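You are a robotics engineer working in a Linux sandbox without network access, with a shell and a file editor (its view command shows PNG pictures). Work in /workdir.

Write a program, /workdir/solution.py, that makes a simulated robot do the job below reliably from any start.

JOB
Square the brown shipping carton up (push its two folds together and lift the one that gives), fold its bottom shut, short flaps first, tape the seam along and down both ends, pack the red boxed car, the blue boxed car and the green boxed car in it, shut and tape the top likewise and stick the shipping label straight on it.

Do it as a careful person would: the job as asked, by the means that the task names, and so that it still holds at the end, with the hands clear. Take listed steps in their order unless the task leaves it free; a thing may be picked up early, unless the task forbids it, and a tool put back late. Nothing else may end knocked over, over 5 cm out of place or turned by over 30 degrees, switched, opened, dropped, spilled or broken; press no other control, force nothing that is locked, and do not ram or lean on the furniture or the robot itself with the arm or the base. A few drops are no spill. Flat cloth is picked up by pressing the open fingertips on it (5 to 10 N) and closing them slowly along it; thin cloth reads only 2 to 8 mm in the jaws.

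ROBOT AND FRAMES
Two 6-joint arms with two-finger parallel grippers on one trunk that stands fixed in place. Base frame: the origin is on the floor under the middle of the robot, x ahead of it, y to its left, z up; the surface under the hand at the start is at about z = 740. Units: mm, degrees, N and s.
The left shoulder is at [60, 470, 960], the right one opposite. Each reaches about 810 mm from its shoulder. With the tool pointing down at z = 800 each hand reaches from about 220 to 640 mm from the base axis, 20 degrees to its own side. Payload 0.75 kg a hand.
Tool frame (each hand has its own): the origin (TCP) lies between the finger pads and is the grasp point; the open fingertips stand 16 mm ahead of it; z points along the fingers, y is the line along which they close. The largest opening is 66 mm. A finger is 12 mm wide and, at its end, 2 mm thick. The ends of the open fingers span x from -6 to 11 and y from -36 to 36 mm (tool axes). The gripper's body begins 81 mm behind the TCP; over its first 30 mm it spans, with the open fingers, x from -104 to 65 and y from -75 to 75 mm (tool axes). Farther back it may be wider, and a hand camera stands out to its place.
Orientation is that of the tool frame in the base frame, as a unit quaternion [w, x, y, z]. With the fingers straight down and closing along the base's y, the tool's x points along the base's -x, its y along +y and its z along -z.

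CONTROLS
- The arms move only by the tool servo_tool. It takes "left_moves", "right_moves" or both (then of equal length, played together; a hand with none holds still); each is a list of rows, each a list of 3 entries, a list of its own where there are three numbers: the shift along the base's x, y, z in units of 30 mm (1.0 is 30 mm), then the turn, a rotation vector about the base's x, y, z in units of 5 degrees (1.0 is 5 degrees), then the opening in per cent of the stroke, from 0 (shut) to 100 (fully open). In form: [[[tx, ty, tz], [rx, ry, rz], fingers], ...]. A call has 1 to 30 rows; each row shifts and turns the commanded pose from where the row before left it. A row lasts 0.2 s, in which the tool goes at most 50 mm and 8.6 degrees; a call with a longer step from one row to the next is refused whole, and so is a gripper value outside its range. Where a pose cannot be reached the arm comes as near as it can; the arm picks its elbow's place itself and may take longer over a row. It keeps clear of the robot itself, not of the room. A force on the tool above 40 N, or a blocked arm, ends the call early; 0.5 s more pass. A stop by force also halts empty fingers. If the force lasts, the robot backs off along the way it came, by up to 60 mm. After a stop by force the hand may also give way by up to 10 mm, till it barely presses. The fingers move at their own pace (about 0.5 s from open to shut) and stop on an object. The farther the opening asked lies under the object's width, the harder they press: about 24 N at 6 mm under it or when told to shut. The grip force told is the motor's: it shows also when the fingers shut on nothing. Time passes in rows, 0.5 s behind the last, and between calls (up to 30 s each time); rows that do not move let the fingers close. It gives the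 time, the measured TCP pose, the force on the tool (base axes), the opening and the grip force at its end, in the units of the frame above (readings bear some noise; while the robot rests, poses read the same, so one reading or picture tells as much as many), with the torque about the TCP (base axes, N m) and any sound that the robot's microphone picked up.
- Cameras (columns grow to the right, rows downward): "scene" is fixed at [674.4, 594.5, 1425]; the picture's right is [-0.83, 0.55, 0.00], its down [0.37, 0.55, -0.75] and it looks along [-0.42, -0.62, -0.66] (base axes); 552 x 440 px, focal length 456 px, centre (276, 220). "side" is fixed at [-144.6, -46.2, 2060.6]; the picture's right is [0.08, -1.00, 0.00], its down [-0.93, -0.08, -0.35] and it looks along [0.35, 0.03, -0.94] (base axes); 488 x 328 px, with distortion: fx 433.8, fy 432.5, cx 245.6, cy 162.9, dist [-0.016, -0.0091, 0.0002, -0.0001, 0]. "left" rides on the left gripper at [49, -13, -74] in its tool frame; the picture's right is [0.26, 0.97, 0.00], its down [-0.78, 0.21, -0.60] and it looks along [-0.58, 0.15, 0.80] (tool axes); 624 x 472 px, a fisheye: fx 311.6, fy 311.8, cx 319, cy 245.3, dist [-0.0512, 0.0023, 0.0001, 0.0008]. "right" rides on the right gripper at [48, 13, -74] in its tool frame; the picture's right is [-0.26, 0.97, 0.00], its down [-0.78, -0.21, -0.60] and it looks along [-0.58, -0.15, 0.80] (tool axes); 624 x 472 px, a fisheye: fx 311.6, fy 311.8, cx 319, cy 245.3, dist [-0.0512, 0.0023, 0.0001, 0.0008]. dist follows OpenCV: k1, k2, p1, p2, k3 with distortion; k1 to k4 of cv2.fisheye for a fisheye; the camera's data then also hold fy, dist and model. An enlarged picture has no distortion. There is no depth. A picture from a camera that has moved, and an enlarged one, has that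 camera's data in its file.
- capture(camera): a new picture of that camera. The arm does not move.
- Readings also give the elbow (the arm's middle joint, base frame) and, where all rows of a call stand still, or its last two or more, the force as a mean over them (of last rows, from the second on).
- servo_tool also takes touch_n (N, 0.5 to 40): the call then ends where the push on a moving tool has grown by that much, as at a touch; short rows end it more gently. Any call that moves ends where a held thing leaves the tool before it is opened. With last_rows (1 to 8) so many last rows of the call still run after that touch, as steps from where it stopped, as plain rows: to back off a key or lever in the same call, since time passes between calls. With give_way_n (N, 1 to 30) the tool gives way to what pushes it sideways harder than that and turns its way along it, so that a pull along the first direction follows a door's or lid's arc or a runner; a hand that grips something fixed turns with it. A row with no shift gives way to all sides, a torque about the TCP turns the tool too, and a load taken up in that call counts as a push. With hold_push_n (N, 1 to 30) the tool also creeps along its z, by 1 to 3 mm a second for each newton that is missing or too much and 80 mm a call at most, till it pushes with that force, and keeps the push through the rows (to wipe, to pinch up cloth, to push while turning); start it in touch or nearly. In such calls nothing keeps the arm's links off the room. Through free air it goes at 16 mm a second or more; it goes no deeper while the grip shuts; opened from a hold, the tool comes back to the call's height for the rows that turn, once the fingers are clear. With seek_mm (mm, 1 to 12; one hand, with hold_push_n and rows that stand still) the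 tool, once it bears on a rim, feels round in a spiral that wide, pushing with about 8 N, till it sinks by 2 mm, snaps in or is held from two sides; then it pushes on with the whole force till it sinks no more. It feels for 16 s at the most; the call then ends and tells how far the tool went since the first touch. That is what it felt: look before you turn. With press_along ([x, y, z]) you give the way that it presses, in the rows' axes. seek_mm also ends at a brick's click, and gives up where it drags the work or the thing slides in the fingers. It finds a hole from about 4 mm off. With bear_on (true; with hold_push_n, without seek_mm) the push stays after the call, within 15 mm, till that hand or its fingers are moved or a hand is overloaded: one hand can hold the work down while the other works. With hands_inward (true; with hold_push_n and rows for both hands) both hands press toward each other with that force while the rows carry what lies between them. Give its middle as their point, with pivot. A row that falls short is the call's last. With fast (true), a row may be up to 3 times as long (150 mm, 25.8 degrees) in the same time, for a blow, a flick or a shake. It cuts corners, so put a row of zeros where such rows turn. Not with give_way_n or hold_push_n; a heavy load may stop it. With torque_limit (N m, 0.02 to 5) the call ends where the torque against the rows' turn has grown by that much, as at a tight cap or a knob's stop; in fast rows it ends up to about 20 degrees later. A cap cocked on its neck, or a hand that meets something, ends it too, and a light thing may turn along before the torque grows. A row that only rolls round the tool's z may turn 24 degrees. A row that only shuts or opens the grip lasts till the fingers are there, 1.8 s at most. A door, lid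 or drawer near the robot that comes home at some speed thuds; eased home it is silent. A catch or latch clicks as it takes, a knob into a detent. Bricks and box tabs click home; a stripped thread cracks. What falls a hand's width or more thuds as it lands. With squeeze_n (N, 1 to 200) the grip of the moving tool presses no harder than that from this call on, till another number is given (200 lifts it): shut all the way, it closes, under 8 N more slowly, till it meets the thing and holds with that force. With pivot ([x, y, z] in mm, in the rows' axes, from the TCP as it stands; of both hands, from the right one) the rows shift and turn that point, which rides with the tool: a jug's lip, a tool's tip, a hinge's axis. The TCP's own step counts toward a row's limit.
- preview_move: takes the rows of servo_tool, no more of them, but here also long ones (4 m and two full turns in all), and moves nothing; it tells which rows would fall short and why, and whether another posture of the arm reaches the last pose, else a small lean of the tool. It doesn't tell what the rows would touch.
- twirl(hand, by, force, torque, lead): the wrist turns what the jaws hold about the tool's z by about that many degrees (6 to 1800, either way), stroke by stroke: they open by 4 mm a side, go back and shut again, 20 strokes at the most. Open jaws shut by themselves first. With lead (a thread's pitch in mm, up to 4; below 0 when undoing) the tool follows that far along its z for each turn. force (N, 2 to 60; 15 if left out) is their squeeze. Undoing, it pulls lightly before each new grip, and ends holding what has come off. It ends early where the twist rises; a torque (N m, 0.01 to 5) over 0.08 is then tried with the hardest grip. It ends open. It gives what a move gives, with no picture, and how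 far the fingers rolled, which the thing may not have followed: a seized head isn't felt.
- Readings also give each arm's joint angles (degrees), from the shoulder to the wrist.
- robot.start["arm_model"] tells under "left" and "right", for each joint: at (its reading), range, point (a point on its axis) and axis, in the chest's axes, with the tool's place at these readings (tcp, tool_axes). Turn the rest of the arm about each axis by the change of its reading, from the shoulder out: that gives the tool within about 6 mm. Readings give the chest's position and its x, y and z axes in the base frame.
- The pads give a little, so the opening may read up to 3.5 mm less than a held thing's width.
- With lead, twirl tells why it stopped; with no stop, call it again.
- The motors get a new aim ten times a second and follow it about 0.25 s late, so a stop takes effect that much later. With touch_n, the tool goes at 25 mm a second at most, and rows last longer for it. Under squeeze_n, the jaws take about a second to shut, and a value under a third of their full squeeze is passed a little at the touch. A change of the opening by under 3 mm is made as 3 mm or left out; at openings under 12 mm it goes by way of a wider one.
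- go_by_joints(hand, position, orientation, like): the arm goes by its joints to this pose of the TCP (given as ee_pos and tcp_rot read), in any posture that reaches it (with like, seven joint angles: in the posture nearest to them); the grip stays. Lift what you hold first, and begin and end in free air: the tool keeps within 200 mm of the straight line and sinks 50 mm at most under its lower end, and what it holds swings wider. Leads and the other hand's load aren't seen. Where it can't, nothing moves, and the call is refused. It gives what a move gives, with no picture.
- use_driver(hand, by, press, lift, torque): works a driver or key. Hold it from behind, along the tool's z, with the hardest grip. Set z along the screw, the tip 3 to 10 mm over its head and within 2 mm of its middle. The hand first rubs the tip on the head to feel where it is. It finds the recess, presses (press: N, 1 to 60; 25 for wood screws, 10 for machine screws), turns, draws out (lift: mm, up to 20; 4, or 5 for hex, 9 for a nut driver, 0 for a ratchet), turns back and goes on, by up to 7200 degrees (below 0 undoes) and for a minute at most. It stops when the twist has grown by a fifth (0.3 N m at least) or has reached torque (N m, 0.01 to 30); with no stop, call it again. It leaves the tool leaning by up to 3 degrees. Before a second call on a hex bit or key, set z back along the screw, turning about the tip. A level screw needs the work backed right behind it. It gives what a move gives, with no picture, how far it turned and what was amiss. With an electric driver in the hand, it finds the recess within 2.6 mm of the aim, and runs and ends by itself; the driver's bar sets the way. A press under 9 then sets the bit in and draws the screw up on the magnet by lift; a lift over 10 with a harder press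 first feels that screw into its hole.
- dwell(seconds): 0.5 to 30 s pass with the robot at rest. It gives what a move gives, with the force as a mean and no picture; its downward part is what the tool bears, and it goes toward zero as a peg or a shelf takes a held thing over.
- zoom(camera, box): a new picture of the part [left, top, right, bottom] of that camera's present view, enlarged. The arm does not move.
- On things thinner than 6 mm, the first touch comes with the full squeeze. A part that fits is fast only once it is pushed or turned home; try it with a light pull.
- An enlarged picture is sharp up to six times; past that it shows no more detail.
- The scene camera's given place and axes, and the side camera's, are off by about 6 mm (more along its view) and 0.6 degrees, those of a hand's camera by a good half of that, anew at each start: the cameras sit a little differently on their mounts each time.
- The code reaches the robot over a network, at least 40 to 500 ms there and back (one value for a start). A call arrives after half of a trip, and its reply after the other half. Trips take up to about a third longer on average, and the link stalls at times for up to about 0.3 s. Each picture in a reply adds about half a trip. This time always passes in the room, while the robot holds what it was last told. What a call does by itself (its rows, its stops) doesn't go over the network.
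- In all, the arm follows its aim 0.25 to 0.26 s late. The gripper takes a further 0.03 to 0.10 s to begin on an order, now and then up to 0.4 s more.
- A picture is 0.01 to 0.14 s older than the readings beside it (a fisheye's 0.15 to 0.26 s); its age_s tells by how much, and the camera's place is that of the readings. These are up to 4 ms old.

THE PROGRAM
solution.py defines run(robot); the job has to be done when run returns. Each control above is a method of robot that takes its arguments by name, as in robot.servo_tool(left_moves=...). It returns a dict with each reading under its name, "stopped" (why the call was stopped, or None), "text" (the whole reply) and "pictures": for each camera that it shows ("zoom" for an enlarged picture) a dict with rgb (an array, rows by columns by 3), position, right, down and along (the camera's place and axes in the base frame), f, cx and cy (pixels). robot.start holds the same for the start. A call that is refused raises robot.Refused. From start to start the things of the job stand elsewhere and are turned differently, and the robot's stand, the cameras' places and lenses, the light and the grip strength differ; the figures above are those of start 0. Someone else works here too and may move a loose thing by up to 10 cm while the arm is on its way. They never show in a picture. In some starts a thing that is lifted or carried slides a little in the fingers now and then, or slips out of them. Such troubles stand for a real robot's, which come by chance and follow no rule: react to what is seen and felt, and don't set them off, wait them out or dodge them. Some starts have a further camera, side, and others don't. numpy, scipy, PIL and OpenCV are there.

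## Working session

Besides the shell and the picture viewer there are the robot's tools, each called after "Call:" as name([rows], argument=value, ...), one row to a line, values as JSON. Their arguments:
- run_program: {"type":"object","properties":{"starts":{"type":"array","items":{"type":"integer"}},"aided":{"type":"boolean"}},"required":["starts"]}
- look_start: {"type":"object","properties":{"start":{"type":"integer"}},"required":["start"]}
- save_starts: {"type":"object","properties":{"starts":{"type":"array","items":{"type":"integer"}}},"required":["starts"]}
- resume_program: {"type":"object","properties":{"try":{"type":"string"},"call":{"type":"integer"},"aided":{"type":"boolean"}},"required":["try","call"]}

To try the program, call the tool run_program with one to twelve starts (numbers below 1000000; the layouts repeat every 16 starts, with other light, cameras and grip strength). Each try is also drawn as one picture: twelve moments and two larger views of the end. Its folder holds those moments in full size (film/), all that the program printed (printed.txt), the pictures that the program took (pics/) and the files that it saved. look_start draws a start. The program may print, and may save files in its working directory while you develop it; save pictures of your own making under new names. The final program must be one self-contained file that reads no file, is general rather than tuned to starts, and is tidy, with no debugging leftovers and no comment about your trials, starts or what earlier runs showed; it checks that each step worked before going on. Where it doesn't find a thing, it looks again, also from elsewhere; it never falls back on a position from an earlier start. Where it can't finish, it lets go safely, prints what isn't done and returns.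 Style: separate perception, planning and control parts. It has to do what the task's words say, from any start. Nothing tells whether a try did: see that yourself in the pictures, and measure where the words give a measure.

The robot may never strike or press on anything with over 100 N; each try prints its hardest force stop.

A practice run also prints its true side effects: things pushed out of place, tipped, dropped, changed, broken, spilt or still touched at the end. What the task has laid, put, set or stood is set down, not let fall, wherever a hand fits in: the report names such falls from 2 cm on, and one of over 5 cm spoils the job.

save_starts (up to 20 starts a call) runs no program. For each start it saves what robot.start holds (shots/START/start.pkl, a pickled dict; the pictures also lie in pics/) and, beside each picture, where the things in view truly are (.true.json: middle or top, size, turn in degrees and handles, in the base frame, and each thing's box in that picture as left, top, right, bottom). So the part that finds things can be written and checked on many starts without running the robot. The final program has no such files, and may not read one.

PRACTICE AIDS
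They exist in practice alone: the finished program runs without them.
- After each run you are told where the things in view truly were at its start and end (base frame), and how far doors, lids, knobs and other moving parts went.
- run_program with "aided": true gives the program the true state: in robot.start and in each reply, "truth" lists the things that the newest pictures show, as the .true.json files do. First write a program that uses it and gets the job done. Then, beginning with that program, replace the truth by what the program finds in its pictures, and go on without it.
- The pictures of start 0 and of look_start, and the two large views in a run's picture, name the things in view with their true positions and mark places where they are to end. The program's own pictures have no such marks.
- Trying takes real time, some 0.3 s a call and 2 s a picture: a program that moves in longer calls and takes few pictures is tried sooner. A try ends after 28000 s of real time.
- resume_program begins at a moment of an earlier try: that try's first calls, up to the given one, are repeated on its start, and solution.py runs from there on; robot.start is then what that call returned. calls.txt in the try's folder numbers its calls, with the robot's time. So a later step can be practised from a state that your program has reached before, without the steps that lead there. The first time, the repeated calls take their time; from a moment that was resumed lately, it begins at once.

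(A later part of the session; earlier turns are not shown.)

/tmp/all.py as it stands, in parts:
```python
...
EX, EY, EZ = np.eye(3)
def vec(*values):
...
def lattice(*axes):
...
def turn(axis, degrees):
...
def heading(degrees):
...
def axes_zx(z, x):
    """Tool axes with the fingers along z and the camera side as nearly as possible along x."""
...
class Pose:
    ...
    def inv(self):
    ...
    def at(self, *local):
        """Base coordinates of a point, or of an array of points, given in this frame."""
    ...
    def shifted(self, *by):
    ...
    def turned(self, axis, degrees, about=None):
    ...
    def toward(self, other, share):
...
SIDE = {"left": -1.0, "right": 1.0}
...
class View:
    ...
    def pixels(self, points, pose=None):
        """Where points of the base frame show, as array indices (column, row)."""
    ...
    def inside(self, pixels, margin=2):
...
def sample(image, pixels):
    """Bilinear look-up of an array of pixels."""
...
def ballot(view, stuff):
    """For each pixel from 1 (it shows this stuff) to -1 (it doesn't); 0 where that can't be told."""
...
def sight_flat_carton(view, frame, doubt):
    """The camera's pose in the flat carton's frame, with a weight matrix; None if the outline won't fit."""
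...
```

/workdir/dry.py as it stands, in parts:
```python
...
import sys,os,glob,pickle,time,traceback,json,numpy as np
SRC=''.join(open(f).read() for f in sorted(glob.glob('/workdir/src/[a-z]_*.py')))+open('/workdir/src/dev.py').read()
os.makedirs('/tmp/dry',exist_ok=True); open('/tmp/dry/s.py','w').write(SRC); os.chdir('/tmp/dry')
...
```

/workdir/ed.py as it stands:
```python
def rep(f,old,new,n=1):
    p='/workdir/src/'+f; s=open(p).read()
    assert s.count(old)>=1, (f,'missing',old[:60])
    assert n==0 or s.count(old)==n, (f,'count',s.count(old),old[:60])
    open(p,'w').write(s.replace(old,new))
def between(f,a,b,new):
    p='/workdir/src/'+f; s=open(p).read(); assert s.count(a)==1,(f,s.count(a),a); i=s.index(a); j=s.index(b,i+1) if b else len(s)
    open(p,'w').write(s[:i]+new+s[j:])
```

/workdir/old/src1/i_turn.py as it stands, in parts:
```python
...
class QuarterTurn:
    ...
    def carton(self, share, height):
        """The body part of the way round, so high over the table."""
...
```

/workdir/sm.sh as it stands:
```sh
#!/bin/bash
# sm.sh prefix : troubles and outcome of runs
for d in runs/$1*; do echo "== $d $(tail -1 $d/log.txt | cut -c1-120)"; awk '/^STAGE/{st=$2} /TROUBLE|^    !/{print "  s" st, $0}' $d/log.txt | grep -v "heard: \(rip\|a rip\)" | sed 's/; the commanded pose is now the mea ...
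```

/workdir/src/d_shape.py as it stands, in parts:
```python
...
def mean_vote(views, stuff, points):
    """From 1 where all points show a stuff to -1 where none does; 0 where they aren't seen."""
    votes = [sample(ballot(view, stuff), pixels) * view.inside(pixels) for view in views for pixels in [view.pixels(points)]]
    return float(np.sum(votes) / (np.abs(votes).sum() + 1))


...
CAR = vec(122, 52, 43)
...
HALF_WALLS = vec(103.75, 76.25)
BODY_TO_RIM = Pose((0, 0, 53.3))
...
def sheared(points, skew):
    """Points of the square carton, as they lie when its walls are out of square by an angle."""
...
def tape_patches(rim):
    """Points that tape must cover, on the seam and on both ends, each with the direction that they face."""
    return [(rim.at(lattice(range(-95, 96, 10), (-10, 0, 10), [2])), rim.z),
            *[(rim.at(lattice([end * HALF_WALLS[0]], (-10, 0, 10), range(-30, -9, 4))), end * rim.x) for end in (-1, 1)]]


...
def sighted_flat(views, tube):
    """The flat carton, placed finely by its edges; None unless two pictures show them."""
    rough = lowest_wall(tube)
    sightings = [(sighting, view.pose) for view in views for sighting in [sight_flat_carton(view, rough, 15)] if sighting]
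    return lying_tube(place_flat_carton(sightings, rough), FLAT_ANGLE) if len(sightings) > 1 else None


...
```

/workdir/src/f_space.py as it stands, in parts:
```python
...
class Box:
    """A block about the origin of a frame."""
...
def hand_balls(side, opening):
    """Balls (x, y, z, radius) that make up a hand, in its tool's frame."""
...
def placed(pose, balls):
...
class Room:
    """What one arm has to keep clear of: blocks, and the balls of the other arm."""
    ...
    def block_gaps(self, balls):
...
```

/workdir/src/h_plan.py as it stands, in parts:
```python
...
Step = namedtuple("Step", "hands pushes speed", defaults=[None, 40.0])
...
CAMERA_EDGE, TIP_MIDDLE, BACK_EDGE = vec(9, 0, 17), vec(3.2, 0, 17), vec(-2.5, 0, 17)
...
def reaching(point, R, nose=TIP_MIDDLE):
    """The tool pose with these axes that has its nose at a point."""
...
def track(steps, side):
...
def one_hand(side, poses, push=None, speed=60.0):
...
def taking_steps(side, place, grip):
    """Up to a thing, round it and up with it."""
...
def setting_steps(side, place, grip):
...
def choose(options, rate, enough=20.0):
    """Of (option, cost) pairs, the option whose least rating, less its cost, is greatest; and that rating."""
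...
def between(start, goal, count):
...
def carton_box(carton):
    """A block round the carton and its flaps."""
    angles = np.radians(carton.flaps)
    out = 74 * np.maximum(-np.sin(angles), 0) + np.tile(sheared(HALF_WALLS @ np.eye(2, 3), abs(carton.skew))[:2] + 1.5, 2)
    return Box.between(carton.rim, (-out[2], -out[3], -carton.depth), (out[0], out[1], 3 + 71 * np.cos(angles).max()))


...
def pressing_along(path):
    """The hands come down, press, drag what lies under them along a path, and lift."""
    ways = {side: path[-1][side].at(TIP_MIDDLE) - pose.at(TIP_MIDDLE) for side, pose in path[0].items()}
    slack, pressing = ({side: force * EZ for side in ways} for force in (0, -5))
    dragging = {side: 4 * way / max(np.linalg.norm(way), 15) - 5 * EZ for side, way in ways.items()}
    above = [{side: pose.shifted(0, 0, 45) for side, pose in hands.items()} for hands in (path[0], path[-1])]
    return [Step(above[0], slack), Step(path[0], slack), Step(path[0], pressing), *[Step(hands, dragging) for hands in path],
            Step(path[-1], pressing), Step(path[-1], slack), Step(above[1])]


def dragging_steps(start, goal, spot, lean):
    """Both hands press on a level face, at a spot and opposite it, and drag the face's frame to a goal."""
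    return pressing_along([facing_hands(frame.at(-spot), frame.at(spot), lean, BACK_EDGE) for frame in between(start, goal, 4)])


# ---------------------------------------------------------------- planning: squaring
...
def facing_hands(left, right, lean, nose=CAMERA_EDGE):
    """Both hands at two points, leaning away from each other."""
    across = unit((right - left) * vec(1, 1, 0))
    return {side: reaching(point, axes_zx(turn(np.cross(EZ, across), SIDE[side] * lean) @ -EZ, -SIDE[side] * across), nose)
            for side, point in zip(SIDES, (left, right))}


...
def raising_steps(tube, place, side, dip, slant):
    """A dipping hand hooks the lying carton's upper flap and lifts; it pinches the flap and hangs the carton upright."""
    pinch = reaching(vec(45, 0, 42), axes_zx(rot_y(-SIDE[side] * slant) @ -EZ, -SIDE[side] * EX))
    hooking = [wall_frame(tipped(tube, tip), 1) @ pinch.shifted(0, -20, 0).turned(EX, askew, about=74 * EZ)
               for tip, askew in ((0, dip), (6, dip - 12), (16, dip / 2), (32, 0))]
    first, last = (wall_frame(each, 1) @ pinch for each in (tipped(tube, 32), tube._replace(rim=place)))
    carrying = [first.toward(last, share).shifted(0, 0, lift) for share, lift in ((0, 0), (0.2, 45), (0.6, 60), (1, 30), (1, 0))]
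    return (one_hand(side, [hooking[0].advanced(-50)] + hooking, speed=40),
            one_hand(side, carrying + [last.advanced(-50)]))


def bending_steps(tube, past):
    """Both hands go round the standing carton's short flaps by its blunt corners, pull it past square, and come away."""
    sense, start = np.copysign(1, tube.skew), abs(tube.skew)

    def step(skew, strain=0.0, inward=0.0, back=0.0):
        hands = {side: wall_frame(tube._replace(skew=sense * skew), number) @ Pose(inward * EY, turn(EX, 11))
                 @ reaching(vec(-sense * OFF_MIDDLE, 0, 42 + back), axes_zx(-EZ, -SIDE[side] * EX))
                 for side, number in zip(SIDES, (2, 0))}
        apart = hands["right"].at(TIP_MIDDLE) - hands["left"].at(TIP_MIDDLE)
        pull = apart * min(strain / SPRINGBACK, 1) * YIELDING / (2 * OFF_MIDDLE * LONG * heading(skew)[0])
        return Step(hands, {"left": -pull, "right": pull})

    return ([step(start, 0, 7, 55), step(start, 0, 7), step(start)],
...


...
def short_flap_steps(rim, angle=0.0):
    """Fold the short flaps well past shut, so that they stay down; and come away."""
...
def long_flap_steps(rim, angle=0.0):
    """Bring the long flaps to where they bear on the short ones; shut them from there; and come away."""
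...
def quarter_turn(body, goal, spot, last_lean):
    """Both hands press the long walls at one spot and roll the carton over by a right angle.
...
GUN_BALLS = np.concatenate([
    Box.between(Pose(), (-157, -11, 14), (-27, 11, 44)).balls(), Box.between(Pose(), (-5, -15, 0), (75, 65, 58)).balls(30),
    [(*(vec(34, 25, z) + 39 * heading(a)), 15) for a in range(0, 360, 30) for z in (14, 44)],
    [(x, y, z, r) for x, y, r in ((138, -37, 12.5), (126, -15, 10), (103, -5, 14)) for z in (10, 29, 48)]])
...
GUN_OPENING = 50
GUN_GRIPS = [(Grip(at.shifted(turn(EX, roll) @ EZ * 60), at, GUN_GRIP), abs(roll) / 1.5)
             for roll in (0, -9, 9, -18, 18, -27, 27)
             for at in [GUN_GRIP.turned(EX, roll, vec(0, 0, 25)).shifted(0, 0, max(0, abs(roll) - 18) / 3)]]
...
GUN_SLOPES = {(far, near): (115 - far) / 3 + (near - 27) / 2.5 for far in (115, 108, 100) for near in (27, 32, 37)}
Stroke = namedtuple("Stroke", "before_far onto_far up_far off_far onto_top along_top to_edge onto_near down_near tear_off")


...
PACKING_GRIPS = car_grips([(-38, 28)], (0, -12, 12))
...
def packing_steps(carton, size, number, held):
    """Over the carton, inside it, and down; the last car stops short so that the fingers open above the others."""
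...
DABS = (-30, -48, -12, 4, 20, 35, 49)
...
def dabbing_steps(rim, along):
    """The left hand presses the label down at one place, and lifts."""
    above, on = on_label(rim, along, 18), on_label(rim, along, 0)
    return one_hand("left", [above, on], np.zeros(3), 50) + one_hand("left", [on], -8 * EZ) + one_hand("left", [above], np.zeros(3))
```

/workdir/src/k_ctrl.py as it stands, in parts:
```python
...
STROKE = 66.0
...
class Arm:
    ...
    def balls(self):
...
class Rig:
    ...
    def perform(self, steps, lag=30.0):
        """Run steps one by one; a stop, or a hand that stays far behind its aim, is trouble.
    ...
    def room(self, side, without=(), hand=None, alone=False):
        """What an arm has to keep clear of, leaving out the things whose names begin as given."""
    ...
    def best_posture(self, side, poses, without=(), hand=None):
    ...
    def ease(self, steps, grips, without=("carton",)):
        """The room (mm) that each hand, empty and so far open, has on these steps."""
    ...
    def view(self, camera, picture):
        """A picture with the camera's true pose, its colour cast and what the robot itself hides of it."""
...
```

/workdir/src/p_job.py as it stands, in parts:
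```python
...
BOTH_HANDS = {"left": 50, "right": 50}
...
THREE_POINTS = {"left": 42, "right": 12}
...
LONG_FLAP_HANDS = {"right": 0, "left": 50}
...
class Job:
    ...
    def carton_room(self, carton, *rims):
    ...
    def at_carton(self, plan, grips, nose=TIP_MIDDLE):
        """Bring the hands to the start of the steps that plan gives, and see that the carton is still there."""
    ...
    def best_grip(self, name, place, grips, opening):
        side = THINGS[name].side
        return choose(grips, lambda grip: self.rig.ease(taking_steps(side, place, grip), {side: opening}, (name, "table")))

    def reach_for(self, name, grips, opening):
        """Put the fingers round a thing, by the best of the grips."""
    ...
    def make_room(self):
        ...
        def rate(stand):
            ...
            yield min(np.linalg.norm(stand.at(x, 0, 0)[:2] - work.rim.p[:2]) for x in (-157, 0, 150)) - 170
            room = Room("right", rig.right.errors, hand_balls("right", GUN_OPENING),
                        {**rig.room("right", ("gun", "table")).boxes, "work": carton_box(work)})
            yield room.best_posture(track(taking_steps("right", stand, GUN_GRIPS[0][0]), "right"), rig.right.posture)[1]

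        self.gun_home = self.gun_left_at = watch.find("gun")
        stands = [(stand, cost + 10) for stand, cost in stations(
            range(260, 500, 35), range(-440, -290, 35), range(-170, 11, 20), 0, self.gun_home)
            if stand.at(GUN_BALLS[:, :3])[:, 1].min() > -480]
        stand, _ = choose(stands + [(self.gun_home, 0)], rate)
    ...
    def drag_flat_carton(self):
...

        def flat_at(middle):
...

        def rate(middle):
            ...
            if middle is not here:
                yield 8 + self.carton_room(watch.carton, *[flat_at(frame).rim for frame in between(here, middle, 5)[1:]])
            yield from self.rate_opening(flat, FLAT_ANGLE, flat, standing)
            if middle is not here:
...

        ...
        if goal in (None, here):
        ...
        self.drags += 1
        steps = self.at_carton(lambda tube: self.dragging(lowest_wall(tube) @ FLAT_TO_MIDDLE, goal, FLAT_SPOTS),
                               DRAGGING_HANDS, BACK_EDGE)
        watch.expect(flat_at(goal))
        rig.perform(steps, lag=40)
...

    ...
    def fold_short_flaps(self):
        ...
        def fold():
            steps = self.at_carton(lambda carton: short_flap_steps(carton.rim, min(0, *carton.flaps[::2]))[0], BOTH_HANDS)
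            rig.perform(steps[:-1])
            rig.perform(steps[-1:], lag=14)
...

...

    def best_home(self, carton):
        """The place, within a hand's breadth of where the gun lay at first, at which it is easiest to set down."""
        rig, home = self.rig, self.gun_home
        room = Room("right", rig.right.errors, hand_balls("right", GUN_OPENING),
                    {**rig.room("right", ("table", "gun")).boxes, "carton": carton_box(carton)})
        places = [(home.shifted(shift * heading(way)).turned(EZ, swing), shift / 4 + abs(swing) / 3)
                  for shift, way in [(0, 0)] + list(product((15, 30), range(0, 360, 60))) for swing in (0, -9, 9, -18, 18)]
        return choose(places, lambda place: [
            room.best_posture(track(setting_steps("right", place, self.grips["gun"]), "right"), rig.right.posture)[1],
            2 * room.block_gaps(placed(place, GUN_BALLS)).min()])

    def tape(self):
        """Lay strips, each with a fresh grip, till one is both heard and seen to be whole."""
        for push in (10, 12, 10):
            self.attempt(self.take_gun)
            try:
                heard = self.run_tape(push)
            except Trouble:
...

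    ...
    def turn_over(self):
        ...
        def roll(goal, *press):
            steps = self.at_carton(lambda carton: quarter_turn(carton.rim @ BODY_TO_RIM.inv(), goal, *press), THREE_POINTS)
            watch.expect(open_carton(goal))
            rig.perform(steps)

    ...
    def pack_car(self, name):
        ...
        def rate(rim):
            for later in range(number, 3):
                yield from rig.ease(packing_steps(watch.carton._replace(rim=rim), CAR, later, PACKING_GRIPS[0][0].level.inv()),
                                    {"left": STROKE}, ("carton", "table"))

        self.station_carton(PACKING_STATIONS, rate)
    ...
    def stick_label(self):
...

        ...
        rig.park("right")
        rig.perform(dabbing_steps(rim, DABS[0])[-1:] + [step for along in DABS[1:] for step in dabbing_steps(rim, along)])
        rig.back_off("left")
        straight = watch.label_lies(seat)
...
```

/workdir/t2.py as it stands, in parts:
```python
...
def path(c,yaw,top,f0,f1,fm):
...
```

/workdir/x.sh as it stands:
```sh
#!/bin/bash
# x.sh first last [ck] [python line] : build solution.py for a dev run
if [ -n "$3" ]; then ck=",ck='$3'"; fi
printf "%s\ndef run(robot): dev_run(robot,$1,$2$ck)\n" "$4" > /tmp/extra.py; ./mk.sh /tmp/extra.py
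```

```bash
cd /workdir && cat > /tmp/e.py <<'EOF'
import sys; sys.path.insert(0,'/workdir')
from ed import *
f='d_shape.py'
rep(f,'''    votes = [sample(ballot(view, stuff), pixels) * view.inside(pixels) for view in views for pixels in [view.pixels(points)]]
''','''    shown = [view.pixels(points) for view in views]
    votes = [sample(ballot(view, stuff), pixels) * view.inside(pixels) for view, pixels in zip(views, shown)]
''')
rep(f,'''    return [(rim.at(lattice(range(-95, 96, 10), (-10, 0, 10), [2])), rim.z),
            *[(rim.at(lattice([end * HALF_WALLS[0]], (-10, 0, 10), range(-30, -9, 4))), end * rim.x) for end in (-1, 1)]]
''','''    across = (-10, 0, 10)
    return [(rim.at(lattice(range(-95, 96, 10), across, [2])), rim.z),
            *[(rim.at(lattice([end * HALF_WALLS[0]], across, range(-30, -9, 4))), end * rim.x) for end in (-1, 1)]]
''')
rep(f,'''    sightings = [(sighting, view.pose) for view in views for sighting in [sight_flat_carton(view, rough, 15)] if sighting]
''','''    tried = [(sight_flat_carton(view, rough, 15), view.pose) for view in views]
    sightings = [(sighting, camera) for sighting, camera in tried if sighting]
''')
f='h_plan.py'
rep(f,'''    out = 74 * np.maximum(-np.sin(angles), 0) + np.tile(sheared(HALF_WALLS @ np.eye(2, 3), abs(carton.skew))[:2] + 1.5, 2)
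''','''    corner = sheared(vec(*HALF_WALLS, 0), abs(carton.skew))
    out = 74 * np.maximum(-np.sin(angles), 0) + np.tile(corner[:2] + 1.5, 2)
''')
rep(f,'''    return [Step(above[0], slack), Step(path[0], slack), Step(path[0], pressing), *[Step(hands, dragging) for hands in path],
''','''    return [Step(above[0], slack), Step(path[0], slack), Step(path[0], pressing),
            *[Step(hands, dragging) for hands in path],
''')
rep(f,'''    return pressing_along([facing_hands(frame.at(-spot), frame.at(spot), lean, BACK_EDGE) for frame in between(start, goal, 4)])
''','''    return pressing_along([facing_hands(frame.at(-spot), frame.at(spot), lean, BACK_EDGE)
                           for frame in between(start, goal, 4)])
''')
rep(f,'''    return {side: reaching(point, axes_zx(turn(np.cross(EZ, across), SIDE[side] * lean) @ -EZ, -SIDE[side] * across), nose)
''','''    hinge = np.cross(EZ, across)
    return {side: reaching(point, axes_zx(turn(hinge, SIDE[side] * lean) @ -EZ, -SIDE[side] * across), nose)
''')
rep(f,"A dipping hand hooks the lying carton's upper flap and lifts; it pinches the flap and hangs the carton upright.","A dipping hand hooks the lying carton's upper flap and lifts; it pinches it and hangs the carton upright.")
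rep(f,'''    carrying = [first.toward(last, share).shifted(0, 0, lift) for share, lift in ((0, 0), (0.2, 45), (0.6, 60), (1, 30), (1, 0))]
''','''    carrying = [first.toward(last, share).shifted(0, 0, lift)
                for share, lift in ((0, 0), (0.2, 45), (0.6, 60), (1, 30), (1, 0))]
''')
rep(f,"Both hands go round the standing carton's short flaps by its blunt corners, pull it past square, and come away.","Both hands go round the standing carton's short flaps by its blunt corners, pull it past square, and leave.")
rep(f,'''(-27, 11, 44)).balls(), Box.between''','''(-27, 11, 44)).balls(),
    Box.between''')
rep(f,'''Stroke = namedtuple("Stroke", "before_far onto_far up_far off_far onto_top along_top to_edge onto_near down_near tear_off")
''','''Stroke = namedtuple("Stroke", "before_far onto_far up_far off_far onto_top along_top "
                              "to_edge onto_near down_near tear_off")
''')
rep(f,'''    return one_hand("left", [above, on], np.zeros(3), 50) + one_hand("left", [on], -8 * EZ) + one_hand("left", [above], np.zeros(3))
''','''    return (one_hand("left", [above, on], np.zeros(3), 50) + one_hand("left", [on], -8 * EZ)
            + one_hand("left", [above], np.zeros(3)))
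''')
f='p_job.py'
rep(f,'''        return choose(grips, lambda grip: self.rig.ease(taking_steps(side, place, grip), {side: opening}, (name, "table")))
''','''        return choose(grips, lambda grip: self.rig.ease(
            taking_steps(side, place, grip), {side: opening}, (name, "table")))
''')
rep(f,'''                yield 8 + self.carton_room(watch.carton, *[flat_at(frame).rim for frame in between(here, middle, 5)[1:]])
''','''                yield 8 + self.carton_room(watch.carton, *[flat_at(each).rim for each in between(here, middle, 5)[1:]])
''')
rep(f,'''            steps = self.at_carton(lambda carton: short_flap_steps(carton.rim, min(0, *carton.flaps[::2]))[0], BOTH_HANDS)
''','''            steps = self.at_carton(
                lambda carton: short_flap_steps(carton.rim, min(0, *carton.flaps[::2]))[0], BOTH_HANDS)
''')
rep(f,'''            room = Room("right", rig.right.errors, hand_balls("right", GUN_OPENING),
                        {"carton": carton_box(watch.carton._replace(rim=rim, flaps=np.full(4, 50)))})
            yield room.best_posture(track(taking_steps("right", watch.places["gun"], GUN_GRIPS[0][0]), "right"), rig.right.posture)[1]

        def fold():
            rig.perform(self.at_carton(
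                lambda carton: sum(long_flap_steps(carton.rim, min(0, *carton.flaps[1::2]))[:2], []), LONG_FLAP_HANDS)[:7])
''','''            yield self.ease_at_gun(taking_steps("right", watch.places["gun"], GUN_GRIPS[0][0]),
                                   {"carton": carton_box(watch.carton._replace(rim=rim, flaps=np.full(4, 50)))})

        def plan(carton):
            bearing, shut, _ = long_flap_steps(carton.rim, min(0, *carton.flaps[1::2]))
            return bearing + shut

        def fold():
            rig.perform(self.at_carton(plan, LONG_FLAP_HANDS)[:7])
''')
rep(f,'''            room = Room("right", rig.right.errors, hand_balls("right", GUN_OPENING),
                        {**rig.room("right", ("gun", "table")).boxes, "work": carton_box(work)})
            yield room.best_posture(track(taking_steps("right", stand, GUN_GRIPS[0][0]), "right"), rig.right.posture)[1]
''','''            yield self.ease_at_gun(taking_steps("right", stand, GUN_GRIPS[0][0]),
                                   {**rig.room("right", ("gun", "table")).boxes, "work": carton_box(work)})
''')
between(f,'    def best_home(self','    def tape(self)','''    def best_home(self, carton):
        """The place, close to where the gun lay at first, at which it is easiest to set down beside the carton."""
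        boxes = {**self.rig.room("right", ("table", "gun")).boxes, "carton": carton_box(carton)}
        places = [(self.gun_home.shifted(shift * heading(way)).turned(EZ, swing), shift / 4 + abs(swing) / 3)
                  for shift, way in [(0, 0), *product((15, 30), range(0, 360, 60))] for swing in (0, -9, 9, -18, 18)]
        return choose(places, lambda place: [
            self.ease_at_gun(setting_steps("right", place, self.grips["gun"]), boxes),
            2 * self.gun_room(boxes).block_gaps(placed(place, GUN_BALLS)).min()])

    def gun_room(self, boxes):
        return Room("right", self.rig.right.errors, hand_balls("right", GUN_OPENING), boxes)

    def ease_at_gun(self, steps, boxes):
        """The room that the hand has among these blocks, as it takes or lays the gun."""
        return self.gun_room(boxes).best_posture(track(steps, "right"), self.rig.right.posture)[1]

''')
rep(f,'''            steps = self.at_carton(lambda carton: quarter_turn(carton.rim @ BODY_TO_RIM.inv(), goal, *press), THREE_POINTS)
''','''            steps = self.at_carton(
                lambda carton: quarter_turn(carton.rim @ BODY_TO_RIM.inv(), goal, *press), THREE_POINTS)
''')
rep(f,'''                yield from rig.ease(packing_steps(watch.carton._replace(rim=rim), CAR, later, PACKING_GRIPS[0][0].level.inv()),
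                                    {"left": STROKE}, ("carton", "table"))
''','''                steps = packing_steps(watch.carton._replace(rim=rim), CAR, later, PACKING_GRIPS[0][0].level.inv())
                yield from rig.ease(steps, {"left": STROKE}, ("carton", "table"))
''')
rep(f,'''        rig.perform(dabbing_steps(rim, DABS[0])[-1:] + [step for along in DABS[1:] for step in dabbing_steps(rim, along)])
''','''        rig.perform(dabbing_steps(rim, DABS[0])[-1:] + sum((dabbing_steps(rim, along) for along in DABS[1:]), []))
''')
EOF
python3 /tmp/e.py; awk 'length>120{print FILENAME":"FNR": "$0}' src/[a-z]_*.py; ./x.sh 0 99 ""; (timeout 280 python3 dry.py 0 2>&1 | cut -c1-200 | head -12) & (timeout 280 python3 dry.py 6 2>&1 | cut -c1-200 | head -12); wait
```

```text
0 1355s cpu140  
   rated make_room (295,-335,740)-70 32 24 1 4 
   tight set_down right 4 2 feeder label step0.5 (58,20,123,-30,63,-32) 
   rated drag_flat_carton (407,40,749)-98 -1 3 4 3 5 
   rated best_drag [[105. -40.   0.] 10] 29 5 
   tight drag_flat_carton right 5 6 joint step9.0 (54,35,89,2,47,172) 
   rated drag_flat_carton (407,40,749)-98 4 5 2 
   tight push_folds left 5 5 blue car box step2.0 (27,33,106,25,38,89) 
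   tight push_folds right 5 5 feeder label step2.0 (42,32,109,22,29,122) 
   rated push_folds (417,112,740)-98 4 5 3 
   rated best_raising [(380,45,920)-92 left 35 10] 3 3 
   tight stand_up left 3 4 elbow step10.0 (46,46,24,7,102,-44) 
6 1388s cpu159 
```

Call:
run_program(starts=[80,81,82,83,84,85], aided=true)

```text
start 80: the program ran to its end; ended at 1988 s after 800 calls; force stops 0; side effects: none; picture: runs/122_start80/film.png
truly, at the start (base frame, mm): brown shipping carton middle [297.0, 29.0, 742.0], turned -61.0 degrees; red boxed car middle [226.0, 232.0, 761.0], turned 85.0 degrees; brown shipping carton inside top [256.0, 7.0, 816.0], turned -61.0 degrees; blue boxed car middle [338.0, 291.0, 761.0], turned -85.0 degrees; green boxed car middle [529.0, 259.0, 761.0], turned 63.0 degrees; shipping label middle [430.0, -291.0, 815.0], turned -77.0 degrees; brown shipping carton back wall middle [367.0, -97.0, 751.0], turned to 178.0 degrees (shut 90.0, open 0.0); brown shipping carton back bottom flap middle [288.0, -141.0, 751.0], turned to 0.0 degrees (shut 90.0, open 0.0); brown shipping carton right wall middle [380.0, -122.0, 744.0], turned to 2.0 degrees (shut 90.0, open 0.0); brown shipping carton right bottom flap middle [305.0, -163.0, 744.0], turned to -0.0 degrees (shut 90.0, open 0.0); brown shipping carton back top flap middle [446.0, -54.0, 751.0], turned to 0.0 degrees (shut 90.0, open 0.0); brown shipping carton left top flap middle [359.0, 95.0, 748.0], turned to 0.0 degrees (shut 90.0, open 0.0); brown shipping carton right top flap middle [456.0, -80.0, 744.0], turned to -0.0 degrees (shut 90.0, open 0.0); brown shipping carton front top flap middle [376.0, 73.0, 742.0], turned to 0.0 degrees (shut 90.0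, open 0.0); brown shipping carton front bottom flap middle [218.0, -14.0, 742.0], turned to 0.0 degrees (shut 90.0, open 0.0); brown shipping carton left wall middle [283.0, 53.0, 748.0], turned to 2.0 degrees (shut 90.0, open 0.0)
truly, at the end (base frame, mm): brown shipping carton middle [318.0, -108.0, 795.0], turned 145.0 degrees; red boxed car middle [305.0, -6.0, 769.0], turned -129.0 degrees; brown shipping carton inside top [361.0, -47.0, 748.0], turned 145.0 degrees; blue boxed car middle [420.0, -79.0, 769.0], turned 60.0 degrees; green boxed car middle [361.0, -45.0, 765.0], turned -124.0 degrees; shipping label middle [343.0, -70.0, 850.0], turned 55.0 degrees; red tape gun middle [288.0, -402.0, 769.0], turned -95.0 degrees; label feeder middle [457.0, -285.0, 777.0], turned -77.0 degrees; guide pillar middle [255.0, -645.0, 775.0], turned -90.0 degrees; cavity insert middle [335.0, -650.0, 753.0], turned 86.0 degrees; cavity insert middle [410.0, -650.0, 753.0], turned -87.0 degrees; guide pillar middle [255.0, -705.0, 775.0], turned -90.0 degrees; brown shipping carton front top flap middle [339.0, -78.0, 848.0], turned to 90.1 degrees (shut 90.0, open 0.0); brown shipping carton left top flap middle [414.0, -84.0, 844.0], turned to 89.8 degrees (shut 90.0, open 0.0); cavity insert middle [335.0, -725.0, 753.0], turned -90.0 degrees; cavity insert middle [410.0, -725.0, 753.0], turned 94.0 degrees
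truly, parts that move: brown shipping carton back wall turns from 90 (shut) to 0 (open) degrees: 178 at the start, 45 to 178 on the way, 90.1 at the end; brown shipping carton back bottom flap turns from 90 (shut) to 0 (open) degrees: 0 at the start, -2 to 90.3 on the way, 90 at the end; brown shipping carton right wall turns from 90 (shut) to 0 (open) degrees: 2 at the start, 2 to 135 on the way, 89.9 at the end; brown shipping carton right bottom flap turns from 90 (shut) to 0 (open) degrees: -0 at the start, -11.7 to 133.7 on the way, 89.7 at the end; brown shipping carton back top flap turns from 90 (shut) to 0 (open) degrees: 0 at the start, -46.6 to 90.3 on the way, 90.1 at the end; brown shipping carton left top flap turns from 90 (shut) to 0 (open) degrees: 0 at the start, -0.2 to 133.7 on the way, 89.8 at the end; brown shipping carton right top flap turns from 90 (shut) to 0 (open) degrees: -0 at the start, -0 to 134.7 on the way, 89.8 at the end; brown shipping carton front top flap turns from 90 (shut) to 0 (open) degrees: 0 at the start, -44.8 to 90.3 on the way, 90.1 at the end

start 81: the program ran to its end; ended at 1673 s after 764 calls; force stops 0; side effects: none; picture: runs/122_start81/film.png
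truly, at the start (base frame, mm): red boxed car middle [405.0, 366.0, 761.0], turned -53.0 degrees; brown shipping carton inside top [449.0, 76.0, 816.0], turned -103.0 degrees; blue boxed car middle [659.0, 246.0, 761.0], turned -18.0 degrees; green boxed car middle [543.0, 374.0, 761.0], turned -80.0 degrees; shipping label middle [643.0, -376.0, 815.0], turned -59.0 degrees; brown shipping carton back bottom flap middle [375.0, -56.0, 751.0], turned to 0.0 degrees (shut 90.0, open 0.0); brown shipping carton back wall middle [463.0, -76.0, 751.0], turned to 178.0 degrees (shut 90.0, open 0.0); brown shipping carton front bottom flap middle [407.0, 86.0, 742.0], turned to 0.0 degrees (shut 90.0, open 0.0); brown shipping carton left bottom flap middle [417.0, 112.0, 748.0], turned to 0.0 degrees (shut 90.0, open 0.0); brown shipping carton back top flap middle [551.0, -95.0, 751.0], turned to 0.0 degrees (shut 90.0, open 0.0); brown shipping carton left wall middle [501.0, 93.0, 748.0], turned to 2.0 degrees (shut 90.0, open 0.0); brown shipping carton front top flap middle [583.0, 46.0, 742.0], turned to 0.0 degrees (shut 90.0, open 0.0); brown shipping carton left top flap middle [585.0, 74.0, 748.0], turned to 0.0 degrees (shut 90.0, open 0.0); red tape gun middle [402.0, -348.0, 769.0], turned -70.0 degrees
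truly, at the end (base frame, mm): brown shipping carton middle [340.0, -103.0, 795.0], turned 150.0 degrees; red boxed car middle [431.0, -72.0, 769.0], turned -120.0 degrees; brown shipping carton inside top [378.0, -39.0, 748.0], turned 150.0 degrees; blue boxed car middle [319.0, -1.0, 769.0], turned -118.0 degrees; green boxed car middle [378.0, -35.0, 765.0], turned -121.0 degrees; shipping label middle [362.0, -65.0, 850.0], turned 62.0 degrees; red tape gun middle [403.0, -349.0, 769.0], turned -71.0 degrees; guide pillar middle [405.0, -595.0, 775.0], turned -90.0 degrees; guide pillar middle [405.0, -655.0, 775.0], turned -90.0 degrees; cavity insert middle [485.0, -600.0, 753.0], turned 86.0 degrees; brown shipping carton front top flap middle [359.0, -71.0, 848.0], turned to 90.2 degrees (shut 90.0, open 0.0); cavity insert middle [485.0, -675.0, 753.0], turned -90.0 degrees; cavity insert middle [560.0, -600.0, 753.0], turned -87.0 degrees; brown shipping carton left top flap middle [434.0, -71.0, 844.0], turned to 89.9 degrees (shut 90.0, open 0.0); clamp bar middle [380.0, -755.0, 746.0], turned -3.0 degrees
truly, parts that move: brown shipping carton back bottom flap turns from 90 (shut) to 0 (open) degrees: 0 at the start, -1.8 to 90.3 on the way, 90 at the end; brown shipping carton back wall turns from 90 (shut) to 0 (open) degrees: 178 at the start, 45 to 178 on the way, 90 at the end; brown shipping carton front bottom flap turns from 90 (shut) to 0 (open) degrees: 0 at the start, -0.6 to 90.3 on the way, 90 at the end; brown shipping carton left bottom flap turns from 90 (shut) to 0 (open) degrees: 0 at the start, -11.8 to 134.7 on the way, 89.7 at the end; brown shipping carton back top flap turns from 90 (shut) to 0 (open) degrees: 0 at the start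, -46.6 to 90.4 on the way, 90.2 at the end; brown shipping carton left wall turns from 90 (shut) to 0 (open) degrees: 2 at the start, 2 to 135 on the way, 90 at the end; brown shipping carton front top flap turns from 90 (shut) to 0 (open) degrees: 0 at the start, -44.3 to 90.3 on the way, 90.2 at the end; brown shipping carton left top flap turns from 90 (shut) to 0 (open) degrees: 0 at the start, 0 to 133.4 on the way, 89.9 at the end

start 82: the program ran to its end; ended at 1886 s after 890 calls; force stops 2, the hardest at 40 N; side effects: none; picture: runs/122_start82/film.png
truly, at the start (base frame, mm): brown shipping carton middle [384.0, 182.0, 742.0], turned -58.0 degrees; red boxed car middle [266.0, 432.0, 761.0], turned 66.0 degrees; brown shipping carton inside top [344.0, 157.0, 816.0], turned -58.0 degrees; blue boxed car middle [566.0, 397.0, 761.0], turned 73.0 degrees; green boxed car middle [435.0, 401.0, 761.0], turned 145.0 degrees; shipping label middle [587.0, -175.0, 815.0], turned -87.0 degrees; brown shipping carton back bottom flap middle [383.0, 11.0, 751.0], turned to 0.0 degrees (shut 90.0, open 0.0); brown shipping carton front bottom flap middle [308.0, 135.0, 742.0], turned to 0.0 degrees (shut 90.0, open 0.0); brown shipping carton left bottom flap middle [296.0, 160.0, 748.0], turned to 0.0 degrees (shut 90.0, open 0.0); brown shipping carton back wall middle [460.0, 58.0, 751.0], turned to 178.0 degrees (shut 90.0, open 0.0); brown shipping carton left wall middle [370.0, 205.0, 748.0], turned to 2.0 degrees (shut 90.0, open 0.0); red tape gun middle [339.0, -209.0, 769.0], turned -68.0 degrees; brown shipping carton back top flap middle [537.0, 105.0, 751.0], turned to 0.0 degrees (shut 90.0, open 0.0); brown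 shipping carton front top flap middle [461.0, 229.0, 742.0], turned to 0.0 degrees (shut 90.0, open 0.0); brown shipping carton left top flap middle [443.0, 250.0, 748.0], turned to 0.0 degrees (shut 90.0, open 0.0); label feeder middle [612.0, -174.0, 777.0], turned -87.0 degrees
truly, at the end (base frame, mm): brown shipping carton middle [266.0, 11.0, 795.0], turned 127.0 degrees; red boxed car middle [365.0, 3.0, 769.0], turned 34.0 degrees; brown shipping carton inside top [325.0, 55.0, 748.0], turned 127.0 degrees; blue boxed car middle [280.0, 111.0, 769.0], turned -142.0 degrees; green boxed car middle [325.0, 52.0, 765.0], turned 36.0 degrees; shipping label middle [296.0, 37.0, 850.0], turned 38.0 degrees; guide pillar middle [305.0, -495.0, 775.0], turned -90.0 degrees; guide pillar middle [305.0, -555.0, 775.0], turned -90.0 degrees; cavity insert middle [385.0, -500.0, 753.0], turned 86.0 degrees; red tape gun middle [325.0, -234.0, 769.0], turned -68.0 degrees; cavity insert middle [385.0, -575.0, 753.0], turned -90.0 degrees; cavity insert middle [460.0, -500.0, 753.0], turned -87.0 degrees; cavity insert middle [460.0, -575.0, 753.0], turned 94.0 degrees; clamp bar middle [280.0, -655.0, 746.0], turned -3.0 degrees; brown shipping carton right top flap middle [287.0, 107.0, 844.0], turned to 89.9 degrees (shut 90.0, open 0.0); brown shipping carton right wall middle [265.0, 137.0, 795.0], turned to 90.0 degrees (shut 90.0, open 0.0)
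truly, parts that move: brown shipping carton back bottom flap turns from 90 (shut) to 0 (open) degrees: 0 at the start, -2.6 to 90.3 on the way, 90 at the end; brown shipping carton front bottom flap turns from 90 (shut) to 0 (open) degrees: 0 at the start, 0 to 90.3 on the way, 90 at the end; brown shipping carton left bottom flap turns from 90 (shut) to 0 (open) degrees: 0 at the start, -11.2 to 134.7 on the way, 89.7 at the end; brown shipping carton back wall turns from 90 (shut) to 0 (open) degrees: 178 at the start, 45 to 178 on the way, 90 at the end; brown shipping carton left wall turns from 90 (shut) to 0 (open) degrees: 2 at the start, 2 to 135 on the way, 90 at the end; brown shipping carton back top flap turns from 90 (shut) to 0 (open) degrees: 0 at the start, -43.9 to 90.3 on the way, 90.1 at the end; brown shipping carton front top flap turns from 90 (shut) to 0 (open) degrees: 0 at the start, -44.5 to 90.3 on the way, 90.2 at the end; brown shipping carton left top flap turns from 90 (shut) to 0 (open) degrees: 0 at the start, -0.1 to 133.7 on the way, 89.9 at the end

start 83: the program ran to its end; ended at 1721 s after 713 calls; force stops 0; side effects: none; picture: runs/122_start83/film.png
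truly, at the start (base frame, mm): red boxed car middle [436.0, 219.0, 761.0], turned -98.0 degrees; brown shipping carton inside top [392.0, 34.0, 816.0], turned -105.0 degrees; blue boxed car middle [334.0, 365.0, 761.0], turned 173.0 degrees; green boxed car middle [546.0, 235.0, 761.0], turned -79.0 degrees; shipping label middle [598.0, -407.0, 815.0], turned -60.0 degrees; brown shipping carton left bottom flap middle [362.0, 71.0, 748.0], turned to 0.0 degrees (shut 90.0, open 0.0); brown shipping carton back bottom flap middle [313.0, -95.0, 751.0], turned to 0.0 degrees (shut 90.0, open 0.0); brown shipping carton front bottom flap middle [351.0, 45.0, 742.0], turned to 0.0 degrees (shut 90.0, open 0.0); brown shipping carton right bottom flap middle [309.0, -122.0, 744.0], turned to -0.0 degrees (shut 90.0, open 0.0); brown shipping carton back wall middle [399.0, -119.0, 751.0], turned to 178.0 degrees (shut 90.0, open 0.0); brown shipping carton left wall middle [445.0, 48.0, 748.0], turned to 2.0 degrees (shut 90.0, open 0.0); brown shipping carton right wall middle [392.0, -145.0, 744.0], turned to 2.0 degrees (shut 90.0, open 0.0); brown shipping carton back top flap middle [486.0, -143.0, 751.0], turned to 0.0 degrees (shut 90.0, open 0.0); brown shipping carton left top flap middle [528.0, 25.0, 748.0], turned to 0.0 degrees (shut 90.0, open 0.0); brown shipping carton right top flap middle [475.0, -168.0, 744.0], turned to -0.0 degrees (shut 90.0, open 0.0); brown shipping carton front top flap middle [525.0, -3.0, 742.0], turned to 0.0 degrees (shut 90.0, open 0.0)
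truly, at the end (base frame, mm): brown shipping carton middle [330.0, -111.0, 795.0], turned 150.0 degrees; red boxed car middle [306.0, -12.0, 769.0], turned 57.0 degrees; brown shipping carton inside top [366.0, -47.0, 748.0], turned 150.0 degrees; blue boxed car middle [429.0, -74.0, 769.0], turned -114.0 degrees; green boxed car middle [366.0, -44.0, 765.0], turned 60.0 degrees; shipping label middle [352.0, -74.0, 850.0], turned 62.0 degrees; red tape gun middle [397.0, -396.0, 769.0], turned -74.0 degrees; guide pillar middle [355.0, -645.0, 775.0], turned -90.0 degrees; guide pillar middle [355.0, -705.0, 775.0], turned -90.0 degrees; cavity insert middle [435.0, -650.0, 753.0], turned 86.0 degrees; brown shipping carton front top flap middle [348.0, -79.0, 848.0], turned to 90.1 degrees (shut 90.0, open 0.0); label feeder middle [620.0, -394.0, 777.0], turned -60.0 degrees; cavity insert middle [510.0, -650.0, 753.0], turned -87.0 degrees; brown shipping carton left top flap middle [423.0, -79.0, 844.0], turned to 89.8 degrees (shut 90.0, open 0.0); cavity insert middle [435.0, -725.0, 753.0], turned -90.0 degrees; brown shipping carton left wall middle [455.0, -97.0, 795.0], turned to 90.0 degrees (shut 90.0, open 0.0)
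truly, parts that move: brown shipping carton left bottom flap turns from 90 (shut) to 0 (open) degrees: 0 at the start, -11 to 133.7 on the way, 89.7 at the end; brown shipping carton back bottom flap turns from 90 (shut) to 0 (open) degrees: 0 at the start, -1.9 to 90.3 on the way, 90 at the end; brown shipping carton front bottom flap turns from 90 (shut) to 0 (open) degrees: 0 at the start, 0 to 90.3 on the way, 90 at the end; brown shipping carton right bottom flap turns from 90 (shut) to 0 (open) degrees: -0 at the start, -11.8 to 134.3 on the way, 89.7 at the end; brown shipping carton back wall turns from 90 (shut) to 0 (open) degrees: 178 at the start, 45 to 178 on the way, 90 at the end; brown shipping carton left wall turns from 90 (shut) to 0 (open) degrees: 2 at the start, 2 to 135 on the way, 90 at the end; brown shipping carton right wall turns from 90 (shut) to 0 (open) degrees: 2 at the start, 2 to 135 on the way, 90 at the end; brown shipping carton back top flap turns from 90 (shut) to 0 (open) degrees: 0 at the start, -44.2 to 90.3 on the way, 90.1 at the end

start 84: the program ran to its end; ended at 2270 s after 942 calls; force stops 1, the hardest at 40 N; side effects: none; picture: runs/122_start84/film.png
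truly, at the start (base frame, mm): brown shipping carton middle [396.0, 104.0, 742.0], turned -105.0 degrees; red boxed car middle [308.0, 383.0, 761.0], turned -74.0 degrees; brown shipping carton inside top [351.0, 116.0, 816.0], turned -105.0 degrees; blue boxed car middle [395.0, 399.0, 761.0], turned -92.0 degrees; green boxed car middle [531.0, 328.0, 761.0], turned -60.0 degrees; shipping label middle [584.0, -281.0, 815.0], turned -66.0 degrees; brown shipping carton back wall middle [358.0, -36.0, 751.0], turned to 178.0 degrees (shut 90.0, open 0.0); brown shipping carton back bottom flap middle [271.0, -12.0, 751.0], turned to 0.0 degrees (shut 90.0, open 0.0); brown shipping carton back top flap middle [445.0, -60.0, 751.0], turned to 0.0 degrees (shut 90.0, open 0.0); brown shipping carton left wall middle [404.0, 130.0, 748.0], turned to 2.0 degrees (shut 90.0, open 0.0); brown shipping carton front bottom flap middle [309.0, 127.0, 742.0], turned to 0.0 degrees (shut 90.0, open 0.0); brown shipping carton front top flap middle [483.0, 80.0, 742.0], turned to 0.0 degrees (shut 90.0, open 0.0); brown shipping carton left bottom flap middle [321.0, 153.0, 748.0], turned to 0.0 degrees (shut 90.0, open 0.0); brown shipping carton left top flap middle [487.0, 107.0, 748.0], turned to 0.0 degrees (shut 90.0, open 0.0); red tape gun middle [405.0, -314.0, 769.0], turned -72.0 degrees; label feeder middle [608.0, -270.0, 777.0], turned -66.0 degrees
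truly, at the end (base frame, mm): brown shipping carton middle [343.0, -91.0, 795.0], turned 150.0 degrees; red boxed car middle [440.0, -56.0, 769.0], turned 56.0 degrees; brown shipping carton inside top [380.0, -27.0, 748.0], turned 150.0 degrees; blue boxed car middle [318.0, 4.0, 769.0], turned -116.0 degrees; green boxed car middle [378.0, -27.0, 765.0], turned -120.0 degrees; shipping label middle [365.0, -53.0, 850.0], turned 62.0 degrees; guide pillar middle [355.0, -545.0, 775.0], turned -90.0 degrees; red tape gun middle [406.0, -310.0, 769.0], turned -71.0 degrees; guide pillar middle [355.0, -605.0, 775.0], turned -90.0 degrees; cavity insert middle [435.0, -550.0, 753.0], turned 86.0 degrees; cavity insert middle [435.0, -625.0, 753.0], turned -90.0 degrees; cavity insert middle [510.0, -550.0, 753.0], turned -87.0 degrees; clamp bar middle [330.0, -705.0, 746.0], turned -3.0 degrees; cavity insert middle [510.0, -625.0, 753.0], turned 94.0 degrees; brown shipping carton front top flap middle [361.0, -59.0, 848.0], turned to 90.2 degrees (shut 90.0, open 0.0); label feeder middle [609.0, -270.0, 777.0], turned -66.0 degrees
truly, parts that move: brown shipping carton back wall turns from 90 (shut) to 0 (open) degrees: 178 at the start, 45 to 178 on the way, 90 at the end; brown shipping carton back bottom flap turns from 90 (shut) to 0 (open) degrees: 0 at the start, -2.4 to 90.4 on the way, 90 at the end; brown shipping carton back top flap turns from 90 (shut) to 0 (open) degrees: 0 at the start, -45.8 to 90.3 on the way, 90.2 at the end; brown shipping carton left wall turns from 90 (shut) to 0 (open) degrees: 2 at the start, 2 to 135 on the way, 90 at the end; brown shipping carton front bottom flap turns from 90 (shut) to 0 (open) degrees: 0 at the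 start, 0 to 90.3 on the way, 90 at the end; brown shipping carton front top flap turns from 90 (shut) to 0 (open) degrees: 0 at the start, -44.9 to 90.3 on the way, 90.2 at the end; brown shipping carton left bottom flap turns from 90 (shut) to 0 (open) degrees: 0 at the start, -11.4 to 133.7 on the way, 89.7 at the end; brown shipping carton left top flap turns from 90 (shut) to 0 (open) degrees: 0 at the start, 0 to 133.3 on the way, 89.9 at the end

start 85: the program ran to its end; ended at 1713 s after 755 calls; force stops 0; side effects: none; picture: runs/122_start85/film.png
truly, at the start (base frame, mm): brown shipping carton middle [408.0, -8.0, 742.0], turned -106.0 degrees; red boxed car middle [303.0, 210.0, 761.0], turned 111.0 degrees; brown shipping carton inside top [363.0, 5.0, 816.0], turned -106.0 degrees; blue boxed car middle [410.0, 213.0, 761.0], turned -78.0 degrees; green boxed car middle [550.0, 184.0, 761.0], turned -19.0 degrees; shipping label middle [558.0, -328.0, 815.0], turned -95.0 degrees; brown shipping carton back bottom flap middle [281.0, -122.0, 751.0], turned to 0.0 degrees (shut 90.0, open 0.0); brown shipping carton back wall middle [368.0, -147.0, 751.0], turned to 178.0 degrees (shut 90.0, open 0.0); brown shipping carton right bottom flap middle [277.0, -150.0, 744.0], turned to -0.0 degrees (shut 90.0, open 0.0); brown shipping carton right wall middle [360.0, -174.0, 744.0], turned to 2.0 degrees (shut 90.0, open 0.0); brown shipping carton back top flap middle [454.0, -173.0, 751.0], turned to 0.0 degrees (shut 90.0, open 0.0); brown shipping carton right top flap middle [443.0, -198.0, 744.0], turned to -0.0 degrees (shut 90.0, open 0.0); brown shipping carton front bottom flap middle [322.0, 17.0, 742.0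], turned to 0.0 degrees (shut 90.0, open 0.0); brown shipping carton left bottom flap middle [333.0, 42.0, 748.0], turned to 0.0 degrees (shut 90.0, open 0.0); brown shipping carton left wall middle [416.0, 18.0, 748.0], turned to 2.0 degrees (shut 90.0, open 0.0); brown shipping carton front top flap middle [495.0, -33.0, 742.0], turned to 0.0 degrees (shut 90.0, open 0.0)
truly, at the end (base frame, mm): brown shipping carton middle [334.0, -114.0, 795.0], turned 151.0 degrees; red boxed car middle [306.0, -16.0, 769.0], turned -119.0 degrees; brown shipping carton inside top [370.0, -49.0, 748.0], turned 151.0 degrees; blue boxed car middle [428.0, -77.0, 769.0], turned 65.0 degrees; green boxed car middle [368.0, -48.0, 765.0], turned 61.0 degrees; shipping label middle [356.0, -75.0, 850.0], turned 65.0 degrees; red tape gun middle [393.0, -445.0, 769.0], turned -80.0 degrees; guide pillar middle [355.0, -695.0, 775.0], turned -90.0 degrees; brown shipping carton front top flap middle [352.0, -82.0, 848.0], turned to 90.1 degrees (shut 90.0, open 0.0); label feeder middle [584.0, -330.0, 777.0], turned -95.0 degrees; brown shipping carton left top flap middle [427.0, -80.0, 844.0], turned to 89.8 degrees (shut 90.0, open 0.0); cavity insert middle [435.0, -700.0, 753.0], turned 86.0 degrees; guide pillar middle [355.0, -755.0, 775.0], turned -90.0 degrees; spot lamp middle [535.0, 639.0, 747.0], turned -84.0 degrees; brown shipping carton left wall middle [459.0, -98.0, 795.0], turned to 90.0 degrees (shut 90.0, open 0.0); cavity insert middle [510.0, -700.0, 753.0], turned -87.0 degrees
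truly, parts that move: brown shipping carton back bottom flap turns from 90 (shut) to 0 (open) degrees: 0 at the start, -1.8 to 90.3 on the way, 90 at the end; brown shipping carton back wall turns from 90 (shut) to 0 (open) degrees: 178 at the start, 45 to 178 on the way, 90 at the end; brown shipping carton right bottom flap turns from 90 (shut) to 0 (open) degrees: -0 at the start, -10.1 to 134.4 on the way, 89.7 at the end; brown shipping carton right wall turns from 90 (shut) to 0 (open) degrees: 2 at the start, 2 to 135 on the way, 90 at the end; brown shipping carton back top flap turns from 90 (shut) to 0 (open) degrees: 0 at the start, -45.6 to 90.4 on the way, 90.1 at the end; brown shipping carton right top flap turns from 90 (shut) to 0 (open) degrees: -0 at the start, -0 to 134.8 on the way, 89.8 at the end; brown shipping carton front bottom flap turns from 90 (shut) to 0 (open) degrees: 0 at the start, 0 to 90.3 on the way, 90 at the end; brown shipping carton left bottom flap turns from 90 (shut) to 0 (open) degrees: 0 at the start, -14 to 133.6 on the way, 89.7 at the end
```

```bash
cd /workdir && ./sm.sh 122 200 16 | grep -v "heard: snap'"; grep -h peak runs/122*/log.txt | awk '{print $3,$5}' | sort | uniq -c; python3 pf.py 122 | grep FAIL
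```

```text
== runs/122_start80 END call 800 clock 1987.7 cpu 337
  s8   TROUBLE 499 the blue car slips in the fingers @ run:3039 pack:2655 pack_car:2723 stow_car:2735 check_hold:2733
  s12     ! 699 servo_tool  ['heard: snap, rip']
== runs/122_start81 END call 764 clock 1672.6 cpu 256
== runs/122_start82 END call 890 clock 1885.8 cpu 318
  s2   TROUBLE 131 its folds do not give @  run:3039 square_up:2284 push_folds:2371
  s12     ! 687 servo_tool stopped in row 4 (right hand): the force on the tool passed its limit at 40 N (the readings are from after the stop) []
  s12   TROUBLE 687 stopped in row 4 (right hand): the force on the tool passed its limit at 40 N (the readings are from after the stop) @ run_tape:2613 roll_on_wall:2592 roll:2588 perf:2956 perform:1
  s12     ! 693 servo_tool stopped in row 4 (right hand): the force on the tool passed its limit at 40 N (the readings are from after the stop) []
  s12   TROUBLE 693 the right arm was stopped on its way: stopped in row 4 (right hand): the force on the tool passed its limit at 40 N (the readings are from after the stop) @ attempt:2131 lay_gun_do
== runs/122_start83 END call 713 clock 1720.9 cpu 293
== runs/122_start84 END call 942 clock 2269.9 cpu 340
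  s2   TROUBLE 135 its folds do not give @  run:3039 square_up:2284 push_folds:2371
  s9   TROUBLE 523 the green car slips in the fingers @ run:3039 pack:2655 pack_car:2723 stow_car:2735 check_hold:2733
  s12     ! 687 servo_tool  ['heard: snap, rip']
  s12     ! 762 servo_tool stopped in row 2 (right hand): the force on the tool passed its limit at 40 N (the readings are from after the stop) []
  s12   TROUBLE 762 stopped in row 2 (right hand): the force on the tool passed its limit at 40 N (the readings are from after the stop) @ tape:2532 run_tape:2597 roll:2588 perf:2956 perform:1718
== runs/122_start85 END call 755 clock 1712.7 cpu 289
```

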